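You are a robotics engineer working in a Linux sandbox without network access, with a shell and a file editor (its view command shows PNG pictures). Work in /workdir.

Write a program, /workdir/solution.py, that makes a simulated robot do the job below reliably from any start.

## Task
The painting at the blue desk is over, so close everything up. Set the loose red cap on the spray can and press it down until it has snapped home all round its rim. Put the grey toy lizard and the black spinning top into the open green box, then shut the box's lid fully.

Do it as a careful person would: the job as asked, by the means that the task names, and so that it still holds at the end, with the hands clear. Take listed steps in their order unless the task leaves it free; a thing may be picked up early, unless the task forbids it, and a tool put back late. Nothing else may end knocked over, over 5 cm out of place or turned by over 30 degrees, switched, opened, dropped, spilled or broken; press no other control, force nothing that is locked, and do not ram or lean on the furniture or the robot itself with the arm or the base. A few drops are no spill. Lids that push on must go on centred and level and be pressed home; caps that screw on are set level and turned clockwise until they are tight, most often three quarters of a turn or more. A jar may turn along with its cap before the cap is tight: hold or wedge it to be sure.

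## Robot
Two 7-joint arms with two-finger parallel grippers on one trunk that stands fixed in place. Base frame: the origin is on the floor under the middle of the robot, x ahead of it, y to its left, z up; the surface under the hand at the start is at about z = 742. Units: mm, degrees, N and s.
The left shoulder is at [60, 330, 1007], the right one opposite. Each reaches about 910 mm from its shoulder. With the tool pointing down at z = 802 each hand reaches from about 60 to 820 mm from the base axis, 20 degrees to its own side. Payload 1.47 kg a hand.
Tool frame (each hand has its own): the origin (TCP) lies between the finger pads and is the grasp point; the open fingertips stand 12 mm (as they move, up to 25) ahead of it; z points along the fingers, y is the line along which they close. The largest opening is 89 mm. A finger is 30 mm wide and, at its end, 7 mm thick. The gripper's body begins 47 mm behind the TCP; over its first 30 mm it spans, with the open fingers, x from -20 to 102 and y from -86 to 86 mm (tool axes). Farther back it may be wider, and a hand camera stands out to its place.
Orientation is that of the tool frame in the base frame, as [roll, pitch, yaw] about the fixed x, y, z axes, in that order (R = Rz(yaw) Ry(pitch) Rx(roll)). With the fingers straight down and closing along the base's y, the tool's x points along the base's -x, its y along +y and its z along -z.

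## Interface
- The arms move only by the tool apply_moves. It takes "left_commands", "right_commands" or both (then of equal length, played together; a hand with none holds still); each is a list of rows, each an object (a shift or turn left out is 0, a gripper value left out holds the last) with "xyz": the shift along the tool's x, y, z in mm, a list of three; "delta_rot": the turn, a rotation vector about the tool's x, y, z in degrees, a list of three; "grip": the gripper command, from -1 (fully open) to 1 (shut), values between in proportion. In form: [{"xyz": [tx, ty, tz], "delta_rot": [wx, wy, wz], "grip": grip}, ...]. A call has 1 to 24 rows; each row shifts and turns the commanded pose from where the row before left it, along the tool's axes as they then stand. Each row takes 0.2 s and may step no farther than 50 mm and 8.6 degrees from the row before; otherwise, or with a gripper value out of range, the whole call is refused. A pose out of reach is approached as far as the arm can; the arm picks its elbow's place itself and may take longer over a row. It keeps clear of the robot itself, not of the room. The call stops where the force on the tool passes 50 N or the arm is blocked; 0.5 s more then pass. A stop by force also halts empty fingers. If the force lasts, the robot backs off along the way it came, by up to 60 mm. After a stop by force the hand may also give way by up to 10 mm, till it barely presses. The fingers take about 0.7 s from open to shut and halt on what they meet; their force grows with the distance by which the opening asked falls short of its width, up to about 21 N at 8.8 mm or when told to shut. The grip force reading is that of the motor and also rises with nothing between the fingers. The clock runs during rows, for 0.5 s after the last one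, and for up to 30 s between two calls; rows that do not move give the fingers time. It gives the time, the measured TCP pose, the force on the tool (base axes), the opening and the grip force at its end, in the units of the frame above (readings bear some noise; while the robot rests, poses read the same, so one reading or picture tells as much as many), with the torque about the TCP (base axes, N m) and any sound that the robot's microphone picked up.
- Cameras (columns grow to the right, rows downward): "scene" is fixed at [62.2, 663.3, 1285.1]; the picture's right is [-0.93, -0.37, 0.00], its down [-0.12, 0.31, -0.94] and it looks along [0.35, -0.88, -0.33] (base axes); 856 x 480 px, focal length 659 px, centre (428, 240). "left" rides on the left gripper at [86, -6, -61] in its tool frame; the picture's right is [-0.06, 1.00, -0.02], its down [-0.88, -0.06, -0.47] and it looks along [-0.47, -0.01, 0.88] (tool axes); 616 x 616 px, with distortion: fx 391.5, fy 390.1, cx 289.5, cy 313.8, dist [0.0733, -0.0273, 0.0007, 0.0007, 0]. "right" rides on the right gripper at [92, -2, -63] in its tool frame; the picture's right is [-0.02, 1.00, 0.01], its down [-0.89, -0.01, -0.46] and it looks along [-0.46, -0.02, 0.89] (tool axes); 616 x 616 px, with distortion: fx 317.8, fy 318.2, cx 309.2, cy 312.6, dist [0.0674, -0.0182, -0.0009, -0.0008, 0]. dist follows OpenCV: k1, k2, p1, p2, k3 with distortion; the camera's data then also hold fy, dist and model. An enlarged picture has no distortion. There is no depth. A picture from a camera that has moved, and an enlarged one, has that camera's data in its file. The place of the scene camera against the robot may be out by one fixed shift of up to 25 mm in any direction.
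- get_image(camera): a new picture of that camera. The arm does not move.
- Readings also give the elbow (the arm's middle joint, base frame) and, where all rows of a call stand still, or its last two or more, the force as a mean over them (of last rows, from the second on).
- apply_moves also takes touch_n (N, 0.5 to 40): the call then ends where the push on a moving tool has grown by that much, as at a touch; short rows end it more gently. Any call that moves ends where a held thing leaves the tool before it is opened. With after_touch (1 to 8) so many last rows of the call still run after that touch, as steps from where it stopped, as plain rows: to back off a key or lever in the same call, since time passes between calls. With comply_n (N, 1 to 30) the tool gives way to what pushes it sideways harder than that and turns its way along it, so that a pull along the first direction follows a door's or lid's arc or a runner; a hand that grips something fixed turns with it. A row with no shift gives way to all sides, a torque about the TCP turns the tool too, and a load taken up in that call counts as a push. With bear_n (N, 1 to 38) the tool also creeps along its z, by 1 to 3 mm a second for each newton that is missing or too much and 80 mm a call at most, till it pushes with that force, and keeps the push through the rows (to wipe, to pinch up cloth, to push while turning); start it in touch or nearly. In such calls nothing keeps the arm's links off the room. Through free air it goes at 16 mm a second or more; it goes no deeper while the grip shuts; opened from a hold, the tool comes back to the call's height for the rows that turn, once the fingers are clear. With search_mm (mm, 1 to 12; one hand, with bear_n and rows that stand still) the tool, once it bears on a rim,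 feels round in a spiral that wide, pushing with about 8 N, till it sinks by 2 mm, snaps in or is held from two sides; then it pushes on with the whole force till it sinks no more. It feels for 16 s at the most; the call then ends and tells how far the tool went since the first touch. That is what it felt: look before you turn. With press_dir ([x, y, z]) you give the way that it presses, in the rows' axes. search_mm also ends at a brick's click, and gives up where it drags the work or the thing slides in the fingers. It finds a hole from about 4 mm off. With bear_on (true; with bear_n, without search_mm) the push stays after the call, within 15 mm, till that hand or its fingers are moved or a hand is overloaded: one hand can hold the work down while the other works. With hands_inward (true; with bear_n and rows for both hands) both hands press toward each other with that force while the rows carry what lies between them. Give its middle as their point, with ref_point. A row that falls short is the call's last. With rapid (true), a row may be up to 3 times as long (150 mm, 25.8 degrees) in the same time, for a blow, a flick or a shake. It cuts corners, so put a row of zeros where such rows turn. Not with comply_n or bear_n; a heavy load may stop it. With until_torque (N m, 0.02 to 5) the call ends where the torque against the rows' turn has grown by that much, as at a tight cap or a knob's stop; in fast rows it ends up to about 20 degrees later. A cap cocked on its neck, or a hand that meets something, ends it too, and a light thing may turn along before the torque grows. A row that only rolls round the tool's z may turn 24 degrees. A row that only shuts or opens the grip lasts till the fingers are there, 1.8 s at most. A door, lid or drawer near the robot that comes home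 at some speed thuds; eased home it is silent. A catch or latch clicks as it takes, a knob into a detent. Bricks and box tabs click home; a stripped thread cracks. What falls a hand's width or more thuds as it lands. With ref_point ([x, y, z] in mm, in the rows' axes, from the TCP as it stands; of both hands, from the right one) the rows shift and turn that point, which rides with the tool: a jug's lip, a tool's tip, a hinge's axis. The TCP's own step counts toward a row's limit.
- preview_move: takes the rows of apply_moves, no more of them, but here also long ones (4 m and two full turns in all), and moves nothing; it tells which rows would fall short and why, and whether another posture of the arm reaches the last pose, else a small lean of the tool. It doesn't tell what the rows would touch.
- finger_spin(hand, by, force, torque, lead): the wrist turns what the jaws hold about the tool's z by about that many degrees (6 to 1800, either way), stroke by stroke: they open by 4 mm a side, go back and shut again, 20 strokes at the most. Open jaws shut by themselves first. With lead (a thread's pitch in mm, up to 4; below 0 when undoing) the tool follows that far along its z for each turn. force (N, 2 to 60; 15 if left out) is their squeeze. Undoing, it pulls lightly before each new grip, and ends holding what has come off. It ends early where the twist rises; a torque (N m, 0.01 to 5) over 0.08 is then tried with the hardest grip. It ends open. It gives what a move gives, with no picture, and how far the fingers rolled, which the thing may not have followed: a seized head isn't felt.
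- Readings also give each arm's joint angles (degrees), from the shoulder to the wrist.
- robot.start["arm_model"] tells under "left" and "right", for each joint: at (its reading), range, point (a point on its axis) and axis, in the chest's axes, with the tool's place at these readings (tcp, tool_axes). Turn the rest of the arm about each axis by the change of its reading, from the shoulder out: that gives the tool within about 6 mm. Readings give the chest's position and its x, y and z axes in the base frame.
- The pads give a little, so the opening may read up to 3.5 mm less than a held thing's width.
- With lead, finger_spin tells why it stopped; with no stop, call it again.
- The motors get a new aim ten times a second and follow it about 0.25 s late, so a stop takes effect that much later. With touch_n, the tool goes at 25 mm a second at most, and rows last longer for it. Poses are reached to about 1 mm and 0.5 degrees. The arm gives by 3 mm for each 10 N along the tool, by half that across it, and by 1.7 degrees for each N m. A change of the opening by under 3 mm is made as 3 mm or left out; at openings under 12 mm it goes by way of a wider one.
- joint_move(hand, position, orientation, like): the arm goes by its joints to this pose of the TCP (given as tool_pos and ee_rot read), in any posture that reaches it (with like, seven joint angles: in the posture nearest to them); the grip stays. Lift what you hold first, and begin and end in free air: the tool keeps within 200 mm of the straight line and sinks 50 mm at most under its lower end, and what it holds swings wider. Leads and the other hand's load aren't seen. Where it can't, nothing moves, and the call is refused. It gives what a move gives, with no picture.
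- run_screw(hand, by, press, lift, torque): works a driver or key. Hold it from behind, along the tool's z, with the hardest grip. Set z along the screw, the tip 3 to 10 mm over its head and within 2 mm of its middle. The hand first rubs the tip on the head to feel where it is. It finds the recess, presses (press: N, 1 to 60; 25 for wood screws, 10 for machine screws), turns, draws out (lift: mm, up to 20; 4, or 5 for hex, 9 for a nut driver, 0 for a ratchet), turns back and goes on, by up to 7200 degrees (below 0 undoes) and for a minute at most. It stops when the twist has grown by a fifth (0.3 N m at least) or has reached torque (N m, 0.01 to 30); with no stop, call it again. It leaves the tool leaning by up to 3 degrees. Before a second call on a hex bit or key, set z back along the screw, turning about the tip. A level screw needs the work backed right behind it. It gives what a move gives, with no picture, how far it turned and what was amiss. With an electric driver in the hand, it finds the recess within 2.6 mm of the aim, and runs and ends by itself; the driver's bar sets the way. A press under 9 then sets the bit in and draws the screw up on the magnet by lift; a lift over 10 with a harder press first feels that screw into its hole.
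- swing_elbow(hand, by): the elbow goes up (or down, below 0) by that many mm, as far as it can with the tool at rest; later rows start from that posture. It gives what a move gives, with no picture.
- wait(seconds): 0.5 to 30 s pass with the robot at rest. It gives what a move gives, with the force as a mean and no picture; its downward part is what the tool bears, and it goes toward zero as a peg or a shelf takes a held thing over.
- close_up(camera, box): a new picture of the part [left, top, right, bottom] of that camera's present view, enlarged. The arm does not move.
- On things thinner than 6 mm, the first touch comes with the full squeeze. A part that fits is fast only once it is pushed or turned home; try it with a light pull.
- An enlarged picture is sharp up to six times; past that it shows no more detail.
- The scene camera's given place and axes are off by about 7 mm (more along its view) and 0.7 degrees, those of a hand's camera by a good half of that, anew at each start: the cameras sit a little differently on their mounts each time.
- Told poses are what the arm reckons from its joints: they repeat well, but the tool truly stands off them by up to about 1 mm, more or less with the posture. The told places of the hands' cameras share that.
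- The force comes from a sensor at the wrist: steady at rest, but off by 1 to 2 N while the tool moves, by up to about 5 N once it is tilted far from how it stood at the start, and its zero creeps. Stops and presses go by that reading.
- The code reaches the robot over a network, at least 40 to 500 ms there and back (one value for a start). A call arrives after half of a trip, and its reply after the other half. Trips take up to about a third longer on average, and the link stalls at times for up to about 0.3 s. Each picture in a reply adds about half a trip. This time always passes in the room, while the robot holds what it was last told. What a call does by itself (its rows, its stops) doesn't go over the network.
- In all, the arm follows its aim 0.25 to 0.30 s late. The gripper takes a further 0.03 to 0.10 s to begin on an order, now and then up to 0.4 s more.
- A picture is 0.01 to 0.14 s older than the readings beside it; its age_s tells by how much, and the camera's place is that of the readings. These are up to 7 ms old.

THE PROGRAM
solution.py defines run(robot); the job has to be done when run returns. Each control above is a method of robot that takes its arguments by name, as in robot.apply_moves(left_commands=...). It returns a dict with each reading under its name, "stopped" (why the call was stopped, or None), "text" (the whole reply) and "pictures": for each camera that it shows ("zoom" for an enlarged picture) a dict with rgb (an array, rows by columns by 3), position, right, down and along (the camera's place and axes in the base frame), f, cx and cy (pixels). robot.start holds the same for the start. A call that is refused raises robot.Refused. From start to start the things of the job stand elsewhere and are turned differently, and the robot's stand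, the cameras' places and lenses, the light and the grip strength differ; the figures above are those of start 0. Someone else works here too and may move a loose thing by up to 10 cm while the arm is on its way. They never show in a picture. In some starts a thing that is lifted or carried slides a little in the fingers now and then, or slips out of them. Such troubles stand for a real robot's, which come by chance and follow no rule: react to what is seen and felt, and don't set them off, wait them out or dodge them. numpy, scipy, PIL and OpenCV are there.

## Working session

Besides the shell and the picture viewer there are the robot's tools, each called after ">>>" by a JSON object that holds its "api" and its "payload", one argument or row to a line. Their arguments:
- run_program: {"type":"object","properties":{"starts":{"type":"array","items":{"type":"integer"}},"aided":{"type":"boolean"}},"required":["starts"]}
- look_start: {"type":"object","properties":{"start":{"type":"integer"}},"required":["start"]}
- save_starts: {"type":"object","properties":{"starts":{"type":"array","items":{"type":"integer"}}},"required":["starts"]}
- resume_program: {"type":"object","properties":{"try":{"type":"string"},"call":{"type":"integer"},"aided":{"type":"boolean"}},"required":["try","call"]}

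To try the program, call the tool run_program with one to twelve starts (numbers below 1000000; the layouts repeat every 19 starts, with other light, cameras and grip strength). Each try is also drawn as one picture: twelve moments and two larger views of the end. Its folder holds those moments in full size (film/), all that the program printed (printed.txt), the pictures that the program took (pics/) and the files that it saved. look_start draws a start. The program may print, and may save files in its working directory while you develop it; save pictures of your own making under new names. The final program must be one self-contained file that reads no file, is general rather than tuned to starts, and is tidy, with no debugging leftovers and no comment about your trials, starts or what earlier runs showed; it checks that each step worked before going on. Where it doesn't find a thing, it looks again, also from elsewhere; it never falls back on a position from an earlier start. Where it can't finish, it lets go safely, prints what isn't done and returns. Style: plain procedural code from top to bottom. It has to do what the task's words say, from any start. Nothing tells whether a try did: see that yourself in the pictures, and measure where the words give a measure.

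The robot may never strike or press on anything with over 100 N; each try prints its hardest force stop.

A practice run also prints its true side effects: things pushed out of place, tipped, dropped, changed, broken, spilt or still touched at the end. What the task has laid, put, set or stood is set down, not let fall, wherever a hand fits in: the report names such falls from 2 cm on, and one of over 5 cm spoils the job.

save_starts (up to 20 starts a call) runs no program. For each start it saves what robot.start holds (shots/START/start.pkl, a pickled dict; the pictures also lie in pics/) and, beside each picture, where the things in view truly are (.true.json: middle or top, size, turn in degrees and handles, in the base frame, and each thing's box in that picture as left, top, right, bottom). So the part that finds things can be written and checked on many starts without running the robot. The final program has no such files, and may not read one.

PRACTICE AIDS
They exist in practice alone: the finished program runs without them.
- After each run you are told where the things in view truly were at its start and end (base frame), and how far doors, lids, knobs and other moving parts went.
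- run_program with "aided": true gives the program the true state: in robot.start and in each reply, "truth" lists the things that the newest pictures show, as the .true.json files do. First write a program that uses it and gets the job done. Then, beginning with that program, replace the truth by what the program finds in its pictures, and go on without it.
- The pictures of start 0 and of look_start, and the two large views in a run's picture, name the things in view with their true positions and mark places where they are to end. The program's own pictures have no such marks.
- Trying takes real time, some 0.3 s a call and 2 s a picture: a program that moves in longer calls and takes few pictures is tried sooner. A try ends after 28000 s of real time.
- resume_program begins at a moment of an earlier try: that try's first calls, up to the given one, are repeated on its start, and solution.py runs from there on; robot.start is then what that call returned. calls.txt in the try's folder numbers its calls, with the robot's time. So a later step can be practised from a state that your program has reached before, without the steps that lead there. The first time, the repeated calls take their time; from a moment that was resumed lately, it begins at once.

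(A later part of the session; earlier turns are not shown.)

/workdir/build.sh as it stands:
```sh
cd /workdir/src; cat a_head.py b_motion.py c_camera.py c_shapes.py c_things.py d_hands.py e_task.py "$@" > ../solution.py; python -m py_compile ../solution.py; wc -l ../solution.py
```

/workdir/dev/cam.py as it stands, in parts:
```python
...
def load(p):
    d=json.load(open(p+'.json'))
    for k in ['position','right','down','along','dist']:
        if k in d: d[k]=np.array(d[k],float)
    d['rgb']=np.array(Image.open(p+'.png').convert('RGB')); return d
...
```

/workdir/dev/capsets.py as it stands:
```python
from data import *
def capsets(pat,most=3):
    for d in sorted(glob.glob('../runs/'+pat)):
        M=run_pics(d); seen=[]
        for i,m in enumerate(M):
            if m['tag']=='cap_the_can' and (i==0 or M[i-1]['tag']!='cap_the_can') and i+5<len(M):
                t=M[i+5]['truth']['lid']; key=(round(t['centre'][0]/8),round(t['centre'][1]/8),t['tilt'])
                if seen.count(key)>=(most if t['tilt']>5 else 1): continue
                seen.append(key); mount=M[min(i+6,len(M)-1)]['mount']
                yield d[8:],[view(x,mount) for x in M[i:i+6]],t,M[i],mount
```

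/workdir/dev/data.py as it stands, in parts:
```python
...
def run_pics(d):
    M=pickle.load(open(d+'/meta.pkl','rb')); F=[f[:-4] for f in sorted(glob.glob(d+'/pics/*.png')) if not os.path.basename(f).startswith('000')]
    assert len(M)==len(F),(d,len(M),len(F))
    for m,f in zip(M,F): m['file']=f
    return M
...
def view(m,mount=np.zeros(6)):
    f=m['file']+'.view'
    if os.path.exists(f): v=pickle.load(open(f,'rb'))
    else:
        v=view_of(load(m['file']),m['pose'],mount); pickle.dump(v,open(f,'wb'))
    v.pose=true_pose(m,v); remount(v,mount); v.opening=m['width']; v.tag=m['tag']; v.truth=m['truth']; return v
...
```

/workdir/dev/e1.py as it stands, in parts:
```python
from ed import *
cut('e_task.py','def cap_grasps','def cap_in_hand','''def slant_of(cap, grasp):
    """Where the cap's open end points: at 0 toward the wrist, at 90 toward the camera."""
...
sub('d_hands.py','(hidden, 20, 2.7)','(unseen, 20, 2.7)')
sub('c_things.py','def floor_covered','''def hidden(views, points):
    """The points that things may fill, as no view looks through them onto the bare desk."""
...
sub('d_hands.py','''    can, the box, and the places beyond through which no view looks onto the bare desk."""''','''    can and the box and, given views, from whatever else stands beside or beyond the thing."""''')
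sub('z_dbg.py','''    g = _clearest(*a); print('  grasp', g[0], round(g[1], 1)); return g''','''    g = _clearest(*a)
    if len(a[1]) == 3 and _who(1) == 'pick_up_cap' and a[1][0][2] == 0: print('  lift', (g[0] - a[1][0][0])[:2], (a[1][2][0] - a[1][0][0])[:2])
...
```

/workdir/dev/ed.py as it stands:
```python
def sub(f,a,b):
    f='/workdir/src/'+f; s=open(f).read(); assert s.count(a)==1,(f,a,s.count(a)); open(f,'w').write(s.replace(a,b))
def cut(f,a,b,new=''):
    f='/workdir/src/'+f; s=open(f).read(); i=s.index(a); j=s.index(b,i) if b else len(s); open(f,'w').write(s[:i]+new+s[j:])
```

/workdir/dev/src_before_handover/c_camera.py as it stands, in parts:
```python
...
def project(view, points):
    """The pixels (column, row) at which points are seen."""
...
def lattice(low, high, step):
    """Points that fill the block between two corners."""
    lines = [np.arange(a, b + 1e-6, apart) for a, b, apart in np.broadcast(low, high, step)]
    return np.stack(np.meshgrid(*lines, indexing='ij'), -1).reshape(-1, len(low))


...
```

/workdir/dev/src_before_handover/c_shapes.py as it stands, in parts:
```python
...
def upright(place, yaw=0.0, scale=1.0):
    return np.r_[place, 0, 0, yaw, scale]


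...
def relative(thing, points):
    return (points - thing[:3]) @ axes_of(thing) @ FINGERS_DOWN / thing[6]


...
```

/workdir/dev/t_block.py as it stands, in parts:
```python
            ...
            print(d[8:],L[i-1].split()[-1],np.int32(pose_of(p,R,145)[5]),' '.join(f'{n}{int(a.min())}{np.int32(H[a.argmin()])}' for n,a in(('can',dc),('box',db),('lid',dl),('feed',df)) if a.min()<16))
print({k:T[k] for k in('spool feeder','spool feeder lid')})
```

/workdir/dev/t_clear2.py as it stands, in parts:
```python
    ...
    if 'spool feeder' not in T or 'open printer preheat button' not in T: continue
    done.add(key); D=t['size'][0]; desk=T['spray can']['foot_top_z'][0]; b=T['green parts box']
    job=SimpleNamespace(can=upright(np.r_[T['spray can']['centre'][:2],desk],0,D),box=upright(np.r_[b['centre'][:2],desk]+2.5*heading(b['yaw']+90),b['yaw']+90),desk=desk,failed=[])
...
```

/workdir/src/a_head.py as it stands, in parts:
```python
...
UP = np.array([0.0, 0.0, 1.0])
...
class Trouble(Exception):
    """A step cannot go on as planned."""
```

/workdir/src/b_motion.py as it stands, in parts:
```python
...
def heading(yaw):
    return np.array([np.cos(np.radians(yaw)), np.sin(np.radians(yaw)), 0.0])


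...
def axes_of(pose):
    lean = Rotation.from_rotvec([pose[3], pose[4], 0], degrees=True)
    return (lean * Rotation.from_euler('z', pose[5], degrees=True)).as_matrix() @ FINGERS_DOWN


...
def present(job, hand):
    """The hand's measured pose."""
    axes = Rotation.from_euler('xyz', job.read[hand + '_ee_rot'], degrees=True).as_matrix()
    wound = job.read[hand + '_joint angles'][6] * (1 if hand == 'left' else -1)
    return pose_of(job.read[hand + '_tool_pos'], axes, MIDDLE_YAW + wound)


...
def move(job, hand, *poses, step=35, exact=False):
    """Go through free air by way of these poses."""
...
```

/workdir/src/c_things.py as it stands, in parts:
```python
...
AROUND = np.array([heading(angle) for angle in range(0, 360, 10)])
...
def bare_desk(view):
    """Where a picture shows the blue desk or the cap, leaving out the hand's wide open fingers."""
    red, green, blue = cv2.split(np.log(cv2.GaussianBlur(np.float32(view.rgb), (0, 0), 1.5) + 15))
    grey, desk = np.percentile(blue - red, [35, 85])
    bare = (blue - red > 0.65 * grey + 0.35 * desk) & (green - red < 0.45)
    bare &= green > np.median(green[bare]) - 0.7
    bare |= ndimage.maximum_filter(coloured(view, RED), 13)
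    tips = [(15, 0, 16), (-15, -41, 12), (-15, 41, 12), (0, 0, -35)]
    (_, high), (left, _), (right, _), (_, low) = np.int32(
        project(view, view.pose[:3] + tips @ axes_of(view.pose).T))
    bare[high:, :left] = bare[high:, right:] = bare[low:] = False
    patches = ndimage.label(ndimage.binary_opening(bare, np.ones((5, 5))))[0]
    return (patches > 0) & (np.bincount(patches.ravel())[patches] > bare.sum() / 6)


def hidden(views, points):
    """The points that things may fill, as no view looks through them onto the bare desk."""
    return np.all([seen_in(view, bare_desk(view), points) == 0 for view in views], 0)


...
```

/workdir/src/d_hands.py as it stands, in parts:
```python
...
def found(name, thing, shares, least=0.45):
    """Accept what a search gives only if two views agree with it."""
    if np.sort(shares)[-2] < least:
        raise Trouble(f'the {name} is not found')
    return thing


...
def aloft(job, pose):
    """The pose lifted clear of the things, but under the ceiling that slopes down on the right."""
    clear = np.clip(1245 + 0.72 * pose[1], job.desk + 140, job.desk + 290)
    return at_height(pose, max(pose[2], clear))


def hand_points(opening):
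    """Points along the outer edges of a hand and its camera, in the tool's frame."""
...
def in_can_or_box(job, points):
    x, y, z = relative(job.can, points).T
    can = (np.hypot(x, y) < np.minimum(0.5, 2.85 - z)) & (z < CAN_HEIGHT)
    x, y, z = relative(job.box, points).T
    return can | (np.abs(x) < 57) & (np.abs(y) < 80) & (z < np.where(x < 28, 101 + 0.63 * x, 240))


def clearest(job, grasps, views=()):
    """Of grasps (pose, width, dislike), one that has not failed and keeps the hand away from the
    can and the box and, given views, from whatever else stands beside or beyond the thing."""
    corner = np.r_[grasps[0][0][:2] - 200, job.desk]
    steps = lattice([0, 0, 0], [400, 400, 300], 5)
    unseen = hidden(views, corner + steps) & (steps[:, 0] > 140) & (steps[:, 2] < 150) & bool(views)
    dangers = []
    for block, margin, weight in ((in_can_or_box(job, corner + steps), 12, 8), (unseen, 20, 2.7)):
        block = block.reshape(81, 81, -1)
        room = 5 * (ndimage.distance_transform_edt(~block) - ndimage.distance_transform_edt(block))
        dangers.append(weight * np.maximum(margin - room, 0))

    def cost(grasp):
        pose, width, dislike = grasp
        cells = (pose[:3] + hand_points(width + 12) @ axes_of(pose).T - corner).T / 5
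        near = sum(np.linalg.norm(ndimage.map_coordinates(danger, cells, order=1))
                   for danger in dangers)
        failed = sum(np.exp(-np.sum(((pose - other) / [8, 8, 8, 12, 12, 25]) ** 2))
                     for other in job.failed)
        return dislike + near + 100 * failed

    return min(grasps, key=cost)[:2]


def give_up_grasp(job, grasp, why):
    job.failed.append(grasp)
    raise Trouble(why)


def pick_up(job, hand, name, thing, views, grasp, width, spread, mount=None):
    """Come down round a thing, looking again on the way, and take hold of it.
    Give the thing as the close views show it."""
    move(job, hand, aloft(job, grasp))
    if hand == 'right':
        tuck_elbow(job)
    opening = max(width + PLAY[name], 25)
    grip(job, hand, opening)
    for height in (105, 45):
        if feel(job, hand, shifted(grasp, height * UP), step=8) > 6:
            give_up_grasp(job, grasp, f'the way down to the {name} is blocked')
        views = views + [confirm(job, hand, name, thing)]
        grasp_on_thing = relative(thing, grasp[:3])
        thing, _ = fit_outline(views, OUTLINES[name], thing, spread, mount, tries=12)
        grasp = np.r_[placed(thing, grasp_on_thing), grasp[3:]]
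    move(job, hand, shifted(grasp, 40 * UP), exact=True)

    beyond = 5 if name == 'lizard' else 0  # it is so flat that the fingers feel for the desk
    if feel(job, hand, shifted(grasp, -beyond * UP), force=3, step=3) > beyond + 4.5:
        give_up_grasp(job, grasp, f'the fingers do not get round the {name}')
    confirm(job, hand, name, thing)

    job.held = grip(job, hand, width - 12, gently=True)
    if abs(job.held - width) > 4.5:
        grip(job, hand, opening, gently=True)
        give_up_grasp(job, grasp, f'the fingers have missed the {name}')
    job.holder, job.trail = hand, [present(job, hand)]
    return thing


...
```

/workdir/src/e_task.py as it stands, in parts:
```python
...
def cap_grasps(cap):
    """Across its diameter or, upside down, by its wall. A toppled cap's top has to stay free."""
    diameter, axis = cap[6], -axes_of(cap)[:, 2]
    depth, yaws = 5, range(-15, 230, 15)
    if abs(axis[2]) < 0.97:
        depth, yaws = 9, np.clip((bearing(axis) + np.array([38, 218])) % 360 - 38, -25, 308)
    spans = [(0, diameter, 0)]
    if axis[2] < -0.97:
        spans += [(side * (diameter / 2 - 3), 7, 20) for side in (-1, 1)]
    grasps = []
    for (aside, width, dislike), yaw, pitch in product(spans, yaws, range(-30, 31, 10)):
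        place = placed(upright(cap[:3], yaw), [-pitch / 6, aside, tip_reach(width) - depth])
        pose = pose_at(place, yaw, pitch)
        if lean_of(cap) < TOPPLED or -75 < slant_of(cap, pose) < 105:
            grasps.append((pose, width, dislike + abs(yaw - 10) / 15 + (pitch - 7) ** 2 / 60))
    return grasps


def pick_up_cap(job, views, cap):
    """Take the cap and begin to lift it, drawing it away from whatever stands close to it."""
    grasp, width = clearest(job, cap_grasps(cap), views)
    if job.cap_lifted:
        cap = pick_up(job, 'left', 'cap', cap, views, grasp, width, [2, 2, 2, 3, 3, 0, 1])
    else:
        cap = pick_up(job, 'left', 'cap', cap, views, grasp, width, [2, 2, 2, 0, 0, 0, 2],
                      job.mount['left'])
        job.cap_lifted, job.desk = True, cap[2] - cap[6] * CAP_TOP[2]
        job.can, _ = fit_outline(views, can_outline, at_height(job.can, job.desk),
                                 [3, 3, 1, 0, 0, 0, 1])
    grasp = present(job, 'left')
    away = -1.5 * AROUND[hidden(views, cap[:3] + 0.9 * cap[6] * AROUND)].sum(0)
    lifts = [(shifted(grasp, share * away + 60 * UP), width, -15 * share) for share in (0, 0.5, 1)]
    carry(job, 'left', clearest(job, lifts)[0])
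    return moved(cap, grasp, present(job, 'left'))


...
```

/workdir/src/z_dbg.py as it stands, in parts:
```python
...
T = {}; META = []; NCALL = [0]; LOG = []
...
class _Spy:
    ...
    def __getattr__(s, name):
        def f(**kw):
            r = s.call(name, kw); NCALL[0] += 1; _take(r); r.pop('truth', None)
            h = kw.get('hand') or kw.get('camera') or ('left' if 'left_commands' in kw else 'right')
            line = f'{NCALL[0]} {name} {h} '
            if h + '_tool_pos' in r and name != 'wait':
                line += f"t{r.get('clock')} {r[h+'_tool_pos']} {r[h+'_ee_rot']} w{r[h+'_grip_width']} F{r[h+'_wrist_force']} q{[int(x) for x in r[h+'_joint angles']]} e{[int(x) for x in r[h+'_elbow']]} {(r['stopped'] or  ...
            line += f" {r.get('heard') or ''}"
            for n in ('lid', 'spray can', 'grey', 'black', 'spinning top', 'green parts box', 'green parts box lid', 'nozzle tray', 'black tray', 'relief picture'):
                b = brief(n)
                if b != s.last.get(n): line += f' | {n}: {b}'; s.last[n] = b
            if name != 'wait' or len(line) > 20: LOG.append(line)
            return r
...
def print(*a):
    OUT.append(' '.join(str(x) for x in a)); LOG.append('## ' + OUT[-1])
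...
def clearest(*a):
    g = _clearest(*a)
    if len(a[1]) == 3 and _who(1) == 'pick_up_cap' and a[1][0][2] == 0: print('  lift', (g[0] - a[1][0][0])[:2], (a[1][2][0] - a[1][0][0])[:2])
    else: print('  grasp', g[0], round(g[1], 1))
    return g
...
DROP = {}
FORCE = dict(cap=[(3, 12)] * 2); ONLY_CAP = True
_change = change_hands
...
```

View /tmp/a.png

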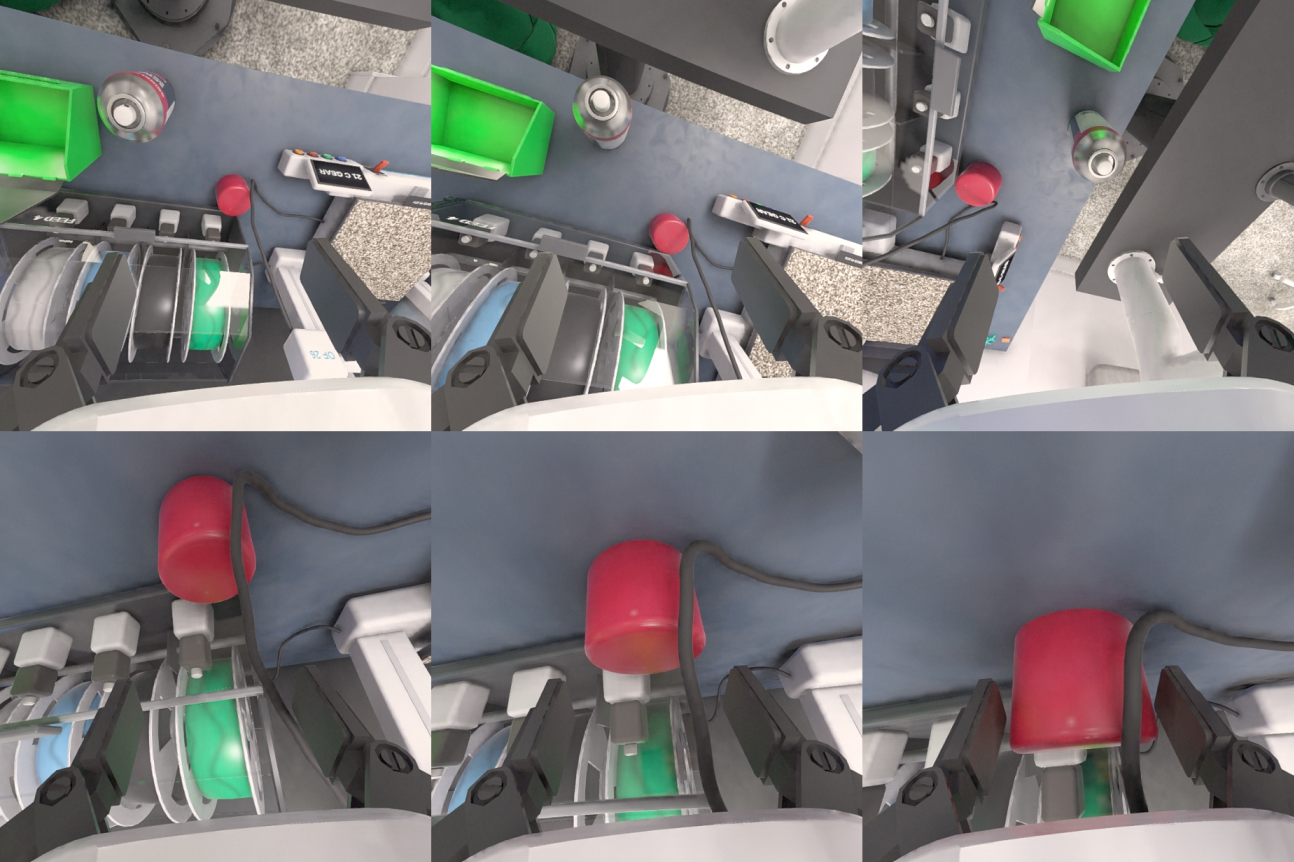

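```bash
cd /workdir/dev && export OMP_NUM_THREADS=1 && cat > t_hid.py <<'EOF'
from capsets import *
if len(sys.argv)>1: exec(sys.argv[1])
ims=[]
for pat,k in (('017_start12',0),('022_start31',0),('018_start17',0),('018_start15',0),('024_start32',1),('024_start27',1),('024_start33',0),('023_start24',1)):
    d,V,t,m,mount=list(capsets(pat,1))[k]; T={**run_pics('../runs/'+d)[-1]['truth'],**V[-1].truth}
    D=t['size'][0]; desk=T['spray can']['foot_top_z'][0]; b=T['green parts box']; c=np.array(t['centre'])
    job=SimpleNamespace(can=upright(np.r_[T['spray can']['centre'][:2],desk],0,D),box=upright(np.r_[b['centre'][:2],desk]+2.5*heading(b['yaw']+90),b['yaw']+90),desk=desk,failed=[])
    corner=np.r_[c[:2]-160,desk]; P=lattice([0,0,0],[320,320,150],5); H=hidden(V,corner+P).reshape(65,65,-1)
    top=(H*np.arange(1,32)).max(2); im=cv2.applyColorMap(np.uint8(top*8),cv2.COLORMAP_VIRIDIS); im[top==0]=255; im=cv2.resize(im,None,fx=5,fy=5,interpolation=0)
    px=lambda p:(int(p[1]-corner[1]+2),int(p[0]-corner[0]+2))
    cv2.circle(im,px(c),int(D/2),(0,0,255),1); cv2.circle(im,px(job.can),int(D/2),(0,0,0),1)
    C=T['gantry lead']['corners']
    for p in C: cv2.circle(im,px(p),3,(255,0,255),-1); cv2.putText(im,str(int(p[2]-desk)),px(p),0,.35,(255,0,255))
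    cv2.circle(im,px(T['spool feeder lid']['handles'][0]),4,(0,128,255),-1)
    pose,w=clearest(job,cap_grasps(np.r_[c,t['tilt'],0,0,D]),V)
    for p in pose[:3]+hand_points(w+12)@axes_of(pose).T: cv2.circle(im,px(p),1,(0,0,200) if p[2]<desk+90 else (100,100,100),-1)
    cv2.putText(im,d,(5,12),0,.45,(0,0,0)); ims.append(im)
cv2.imwrite('/tmp/a.png',np.vstack([np.hstack(ims[:4]),np.hstack(ims[4:])]))
EOF
python t_hid.py
```

```text
(no output)
```

View /tmp/a.png

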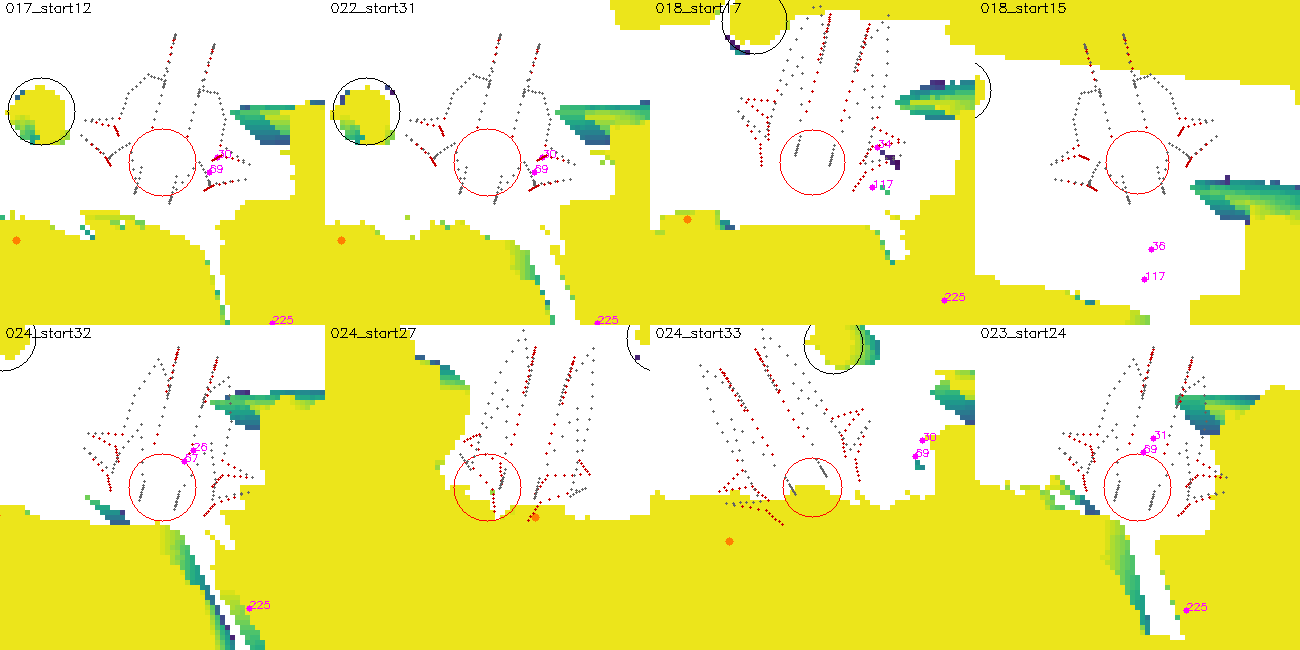

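```bash
cd /workdir/dev && export OMP_NUM_THREADS=1 && cat > t_mask.py <<'EOF'
from capsets import *
if len(sys.argv)>1: exec(sys.argv[1])
rows=[]
for pat,k in (('017_start12',0),('022_start31',0),('018_start17',0)):
    d,V,t,m,mount=list(capsets(pat,1))[k]; ims=[]
    for v in V:
        c=np.int32(project(v,np.array(t['centre'])+[20,30,20])).clip(70,546); b=bare_desk(v)
        s=np.s_[c[1]-70:c[1]+70,c[0]-70:c[0]+70]; im=cv2.resize(np.uint8((v.rgb[s][...,::-1]/255.)**.65*255),(210,210)); b=cv2.resize(np.uint8(b[s]),(210,210),interpolation=0)
        im[(cv2.dilate(b,np.ones((2,2)))-b)>0]=(0,255,255); ims.append(im)
    rows.append(np.hstack(ims))
cv2.imwrite('/tmp/a.png',np.vstack(rows))
EOF
python t_mask.py
```

```text
(no output)
```

View /tmp/a.png

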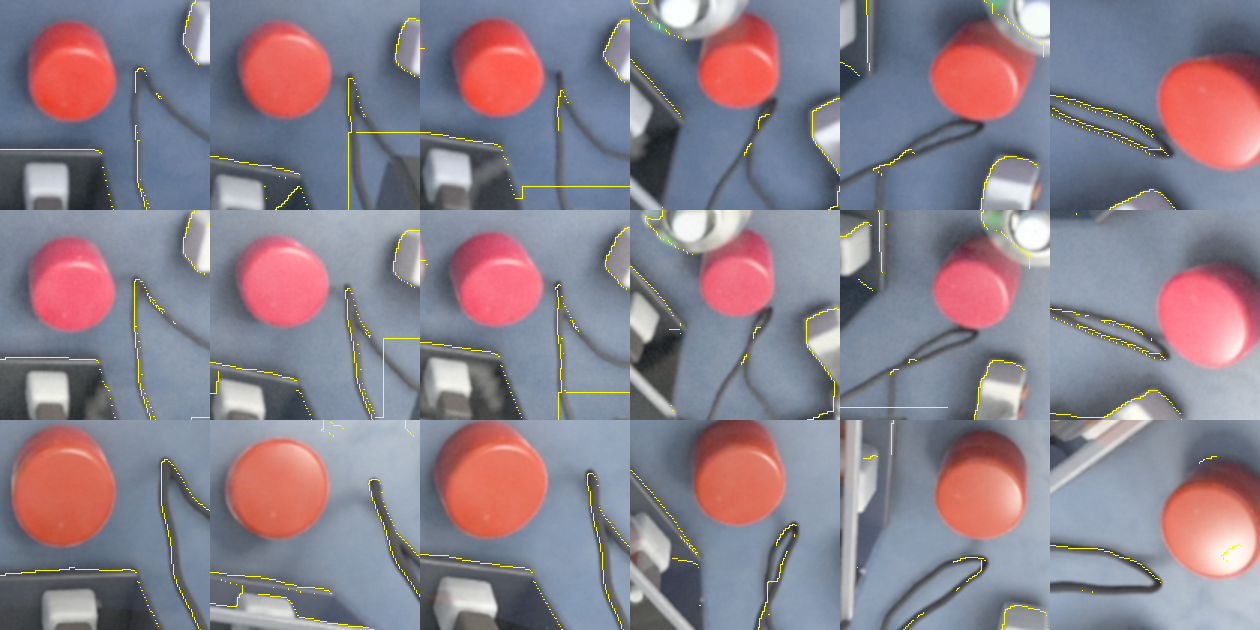

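```bash
cd /workdir/dev && export OMP_NUM_THREADS=1 && python - <<'EOF'
from ed import *
sub('c_things.py','''    return (patches > 0) & (np.bincount(patches.ravel())[patches] > bare.sum() / 6)
''','''    bare = (patches > 0) & (np.bincount(patches.ravel())[patches] > bare.sum() / 6)
    light = np.log(cv2.GaussianBlur(np.float32(view.rgb.mean(2)), (0, 0), 0.8) + 10)
    leads = ndimage.black_tophat(light, 11) > 0.2
    return bare & ~ndimage.maximum_filter(leads, 6)
''')
EOF
python t_hid.py
```

```text
(no output)
```

View /tmp/a.png

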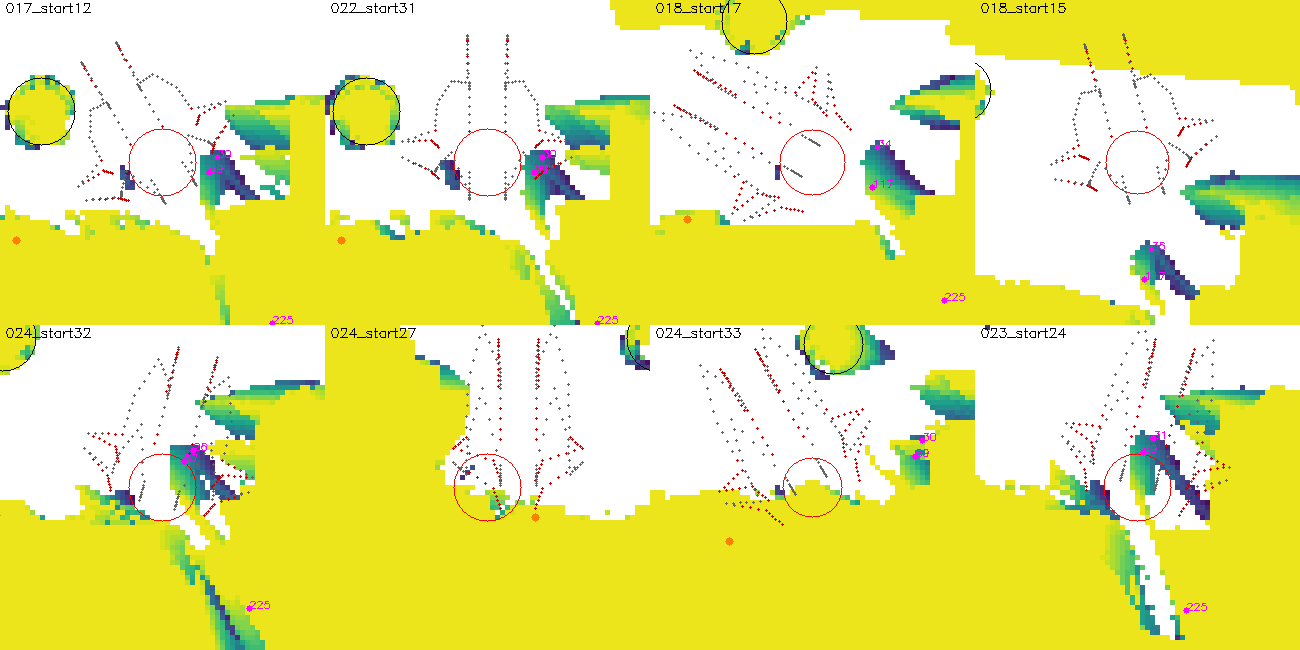

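```bash
cd /workdir/dev && export OMP_NUM_THREADS=1 && cat > room.py <<'EOF'
from capsets import *
def true_room(T,desk,P):
    D=T['spray can']['size'][2]/2.7
    q=P-np.r_[T['spray can']['centre'][:2],desk]; rad=np.interp(q[:,2]/D,[0,2.22,2.36,2.5,2.52,2.7],[.5,.5,.38,.24,.125,.125])*D
    dc=np.maximum(np.hypot(q[:,0],q[:,1])-rad,q[:,2]-2.7*D)
    b=T['green parts box']; x,y,z=relative(upright(np.r_[b['centre'][:2],desk],b['yaw']+90),P).T; x=x-2.5
    db=np.maximum.reduce([x-52,-57-x,abs(y)-79,z-np.clip(65+(x+56)*.63,65,118)]); dl=np.maximum.reduce([abs(x-50-np.maximum(z-120,0)*.2)-6-np.maximum(z-120,0)*.2,abs(y)-79,z-235])
    f=T['spool feeder']; x,y,z=relative(upright(np.r_[f['centre'][:2],desk],f['yaw']+90),P).T; a=f['size'][1]/2
    df=np.maximum.reduce([-x-a-np.where(abs(y-8)<42,16,3),abs(y)-f['size'][0]/2,z-140]); dd=np.maximum(abs(y)-f['size'][0]/2,np.hypot(x,np.maximum(z-128,0)*a/125)-a)
    c=T['open printer preheat button']['centre']; x,y,z=relative(upright(np.r_[c[:2],desk],f['yaw']+90),P).T
    dp=np.maximum.reduce([-x-8,x-30,-y-25,z-45])
    C=np.array(T['gantry lead']['corners']); top=C[C[:,2].argmax()]; far=C[C[:,1].argmax()]; mid=[p for p in C[np.argsort(-C[:,2])] if (p!=top).any() and (p!=far).any()]
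    L=np.array([top,*mid,far]); L=np.linspace(L[:-1],L[1:],40).reshape(-1,3); e=P[:,None]-L; e[...,2]=np.maximum(e[...,2],0)
    return np.array([dc,db,dl,df,dd,dp,np.linalg.norm(e,axis=2).min(1)-3]).min(1)
def scenes(pats=('01[6-9]*','02[0-9]*')):
    done=set()
    for p in pats:
        for d,V,t,m,mount in capsets(p,1):
            key=int(d.split('start')[1])
            if key in done: continue
            T={**run_pics('../runs/'+d)[-1]['truth'],**V[-1].truth}
            if any(k not in T for k in ('spool feeder','open printer preheat button','gantry lead')): continue
            done.add(key); D=t['size'][0]; desk=T['spray can']['foot_top_z'][0]; b=T['green parts box']
            job=SimpleNamespace(can=upright(np.r_[T['spray can']['centre'][:2],desk],0,D),box=upright(np.r_[b['centre'][:2],desk]+2.5*heading(b['yaw']+90),b['yaw']+90),desk=desk,failed=[])
            yield key,V,T,job,np.array(t['centre']),D
EOF
cat > t_clear2.py <<'EOF'
from room import *
import data
_bd=bare_desk; C={}
def bd(v):
    if id(v) not in C: C[id(v)]=(_bd(v),v)
    return C[id(v)][0]
data.bare_desk=bd
rng=np.random.default_rng(1); R=[]
for key,V,T,job,c0,D in scenes():
    n=0; desk=job.desk
    while n<7:
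        c=np.r_[job.can[:2]+rng.uniform(-170,170,2),desk+.39*D] if n else c0
        if c[0]<250 or n and true_room(T,desk,c+D/2*AROUND).min()<0: continue
        cap=np.r_[c,180*(n%3==1),0,0,D]; G=cap_grasps(cap)
        corner=np.r_[c[:2]-200,desk]; S=lattice([0,0,0],[400,400,300],5); h=(hidden(V,corner+S)&(S[:,0]>140)).reshape(81,81,-1); Z=S[:,2].reshape(h.shape)
        cum=lambda b:np.maximum.accumulate(b[...,::-1],2)[...,::-1]
        B=[in_can_or_box(job,corner+S).reshape(h.shape),h&(Z<150),cum(h&(Z<150)),cum(h&(Z<100))|h&(Z<150),(h&(Z<150)&(Z>35))]
        rooms=[5*(ndimage.distance_transform_edt(~b)-ndimage.distance_transform_edt(b)) for b in B]; F=[]
        for pose,w,dis in G:
            H=pose[:3]+hand_points(max(w+12,25))@axes_of(pose).T
            F.append((true_room(T,desk,H).min(),dis,(pose[5],pose[3:5]@heading(pose[5]-90)[:2]),np.float16([ndimage.map_coordinates(r,(H-corner).T/5,order=1,cval=99) for r in rooms])))
        R.append((0 if n==0 else 1+(n%3==1),key,[np.array(x) for x in zip(*F)]))
        n+=1
pickle.dump(R,open('clear.pkl','wb')); print(len(R))
EOF
cat > t_clear3.py <<'EOF'
import pickle,numpy as np,itertools
R=pickle.load(open('clear.pkl','rb')); out=[]
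def pen(r,m,kind):
    r=np.float32(r); p=np.maximum(m-r,0)
    return p.max(1) if kind=='max' else p.max(1)**2/10 if kind=='sq' else np.sqrt((p**2).sum(1))/3 if kind=='norm' else np.sqrt((p**4).sum(1))/30
for kind,hi,m1,m2 in itertools.product(('max','sq','norm','norm2'),(1,2,3,4),(8,12),(8,14,20)):
    P=[(pen(r[:,0],m1,kind),pen(r[:,hi],m2,kind)) for k,_,(t,d,w,r) in R]
    for w1,w2 in itertools.product((10,25),(1,2,4,8)):
        I=[np.argmin(d+w1*a+w2*b) for (k,_,(t,d,w,r)),(a,b) in zip(R,P)]
        S=np.array([(k,x[0][i]) for (k,_,x),i in zip(R,I)])
        v=[np.mean(S[S[:,0]==k,1]>m).round(2) for k in range(3) for m in(0,5)]; out.append((sum(v)+2*sum(v[:2]),kind,hi,m1,m2,w1,w2,[float(x) for x in v],[(key,*np.int32(x[2][i].round()).tolist(),int(x[0][i])) for (k,key,x),i in zip(R,I) if k==0 and x[0][i]<10]))
out.sort(reverse=True); seen=set()
for o in out:
    if o[1:3] not in seen or o[1:7]==('norm',1,12,20,25,8): seen.add(o[1:3]); print(*o[1:])
print([np.mean([t.max()>m for kk,_,(t,d,w,r) in R if kk==k]).round(2).item() for k in range(3) for m in(0,5)])
print([(key,*np.int32(x[2][x[0].argmax()].round()).tolist(),int(x[0].max())) for k,key,x in R if k==0 and x[0].max()<20])
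EOF
python - <<'EOF'
from ed import *
sub('e_task.py','range(-15, 230, 15)','range(-20, 240, 8)')
sub('c_things.py','black_tophat(light, 11) > 0.2','black_tophat(light, 11) > 0.24')
EOF
time python t_clear2.py; python t_clear3.py
```

```text
168
norm 2 12 20 25 4 [1.0, 1.0, 0.9, 0.85, 1.0, 0.98] [(12, 36, 10, 8), (17, 52, 20, 8), (24, 20, 20, 7), (31, 36, 10, 8)]
sq 2 12 14 25 2 [1.0, 1.0, 0.9, 0.83, 1.0, 0.98] [(12, 36, 10, 8), (17, 52, 20, 8), (31, 36, 10, 8)]
norm 3 12 20 25 4 [1.0, 1.0, 0.9, 0.85, 0.98, 0.98] [(12, 36, 10, 8), (17, 52, 20, 8), (24, 20, 20, 7), (31, 36, 10, 8)]
max 2 12 8 25 8 [1.0, 1.0, 0.89, 0.84, 1.0, 0.98] [(12, 36, 10, 8), (17, 52, 20, 8), (31, 36, 10, 8)]
max 3 8 20 25 4 [1.0, 1.0, 0.89, 0.84, 0.98, 0.98] [(7, -12, 0, 9), (12, 36, 10, 8), (17, 52, 20, 8), (24, 28, 20, 5), (31, 36, 10, 8), (26, -12, 0, 9), (32, 44, 0, 8)]
sq 3 12 14 25 2 [1.0, 1.0, 0.89, 0.83, 0.98, 0.98] [(12, 36, 10, 8), (17, 52, 20, 8), (24, 28, 10, 5), (31, 36, 10, 8)]
max 4 8 20 25 1 [1.0, 1.0, 0.9, 0.82, 0.98, 0.98] [(12, 36, 10, 8), (17, 52, 20, 8), (24, 20, 20, 7), (31, 36, 10, 8), (26, -12, 0, 9)]
max 1 8 14 25 2 [1.0, 1.0, 0.9, 0.82, 0.98, 0.98] [(7, -12, 0, 9), (12, 36, 10, 8), (17, 52, 20, 8), (24, 20, 20, 7), (31, 36, 10, 8), (26, -12, 0, 9), (30, -12, 10, 8)]
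norm2 2 12 8 25 1 [1.0, 1.0, 0.9, 0.81, 0.98, 0.98] [(12, 36, 10, 8), (17, 52, 20, 8), (31, 36, 10, 8)]
norm 4 12 20 10 2 [1.0, 1.0, 0.9, 0.83, 0.98, 0.96] [(12, 36, 10, 8), (17, 52, 20, 8), (24, 20, 20, 7), (31, 36, 10, 8)]
norm 1 12 20 10 2 [1.0, 1.0, 0.9, 0.83, 0.98, 0.96] [(12, 36, 10, 8), (17, 52, 20, 8), (24, 20, 20, 7), (31, 36, 10, 8)]
norm 1 12 20 25 8 [1.0, 1.0, 0.89, 0.83, 0.98, 0.96] [(12, 36, 10, 8), (17, 52, 20, 8), (24, 20, 20, 7), (31, 36, 10, 8)]
norm2 4 12 20 25 1 [1.0, 1.0, 0.89, 0.82, 0.98, 0.96] [(12, 36, 10, 8), (17, 52, 20, 8), (24, 20, 20, 7), (31, 36, 10, 8)]
norm2 3 12 20 25 1 [1.0, 1.0, 0.9, 0.81, 0.98, 0.96] [(12, 36, 10, 8), (17, 52, 20, 8), (24, 20, 20, 7), (31, 36, 10, 8)]
norm2 1 12 20 25 1 [1.0, 1.0, 0.89, 0.82, 0.98, 0.96] [(12, 36, 10, 8), (17, 52, 20, 8), (24, 20, 20, 7), (31, 36, 10, 8)]
sq 4 8 8 25 1 [1.0, 1.0, 0.84, 0.78, 0.98, 0.92] [(12, 36, 10, 8), (17, 36, 0, 7), (19, -20, 10, 6), (21, 12, 0, 9), (22, 20, 10, 8), (31, 36, 10, 8), (29, 12, 10, 6), (30, -12, 10, 8)]
sq 1 8 8 25 1 [1.0, 1.0, 0.86, 0.77, 0.96, 0.92] [(12, 36, 10, 8), (17, 36, 0, 7), (19, -20, 10, 6), (21, 12, 0, 9), (22, 20, 10, 8), (31, 36, 10, 8), (29, 12, 10, 6), (30, -12, 10, 8)]
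[1.0, 1.0, 0.91, 0.86, 1.0, 1.0]
[(14, 28, 20, 18), (7, 116, -30, 15), (12, 228, -10, 12), (8, 20, -10, 18), (17, 52, 20, 8), (19, 148, -30, 13), (24, -4, 30, 17), (27, 20, -10, 18), (31, 228, -10, 12), (26, 116, -30, 15), (30, -20, 10, 15), (33, 28, 20, 18)]
real	2m57.274s
user	2m48.336s
sys	0m6.700s
```

```bash
cd /workdir/dev && export OMP_NUM_THREADS=1 && python - <<'EOF'
from ed import *
sub('d_hands.py','''(unseen, 20, 2.7)):
        block = block.reshape(81, 81, -1)
''','''(unseen, 20, 1.4)):
        block = np.flip(np.cumsum(np.flip(block.reshape(81, 81, -1)), 2)) > 0  # and all below
''')
cut('d_hands.py','def give_up_grasp','def pick_up(')
sub('d_hands.py','''    move(job, hand, aloft(job, grasp))
    if hand''','''    job.failed.append(grasp)  # till it has worked
    move(job, hand, aloft(job, grasp))
    if hand''')
s=open('../src/d_hands.py').read().replace('give_up_grasp(job, grasp, ','raise Trouble('); open('../src/d_hands.py','w').write(s)
sub('d_hands.py','''    job.holder, job.trail = hand, [present(job, hand)]
''','''    job.failed.pop()
    job.holder, job.trail = hand, [present(job, hand)]
''')
sub('e_task.py','away = -1.5 * AROUND[hidden(views, cap[:3] + 0.9 * cap[6] * AROUND)].sum(0)','away = -2 * AROUND[hidden(views, cap[:3] + 0.8 * cap[6] * AROUND + 105 * UP)].sum(0)')
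sub('e_task.py','drawing it away from whatever stands close to it','drawing it out from under what may overhang it')
sub('z_dbg.py',"FORCE = dict(cap=[(3, 12)] * 2); ONLY_CAP = True","FORCE = dict(lizard=[(2, 34)] * 2, top=[(1, 30)] * 2); ONLY_CAP = False")
EOF
bash ../build.sh z_dbg.py
```

```text
1174 ../solution.py
```

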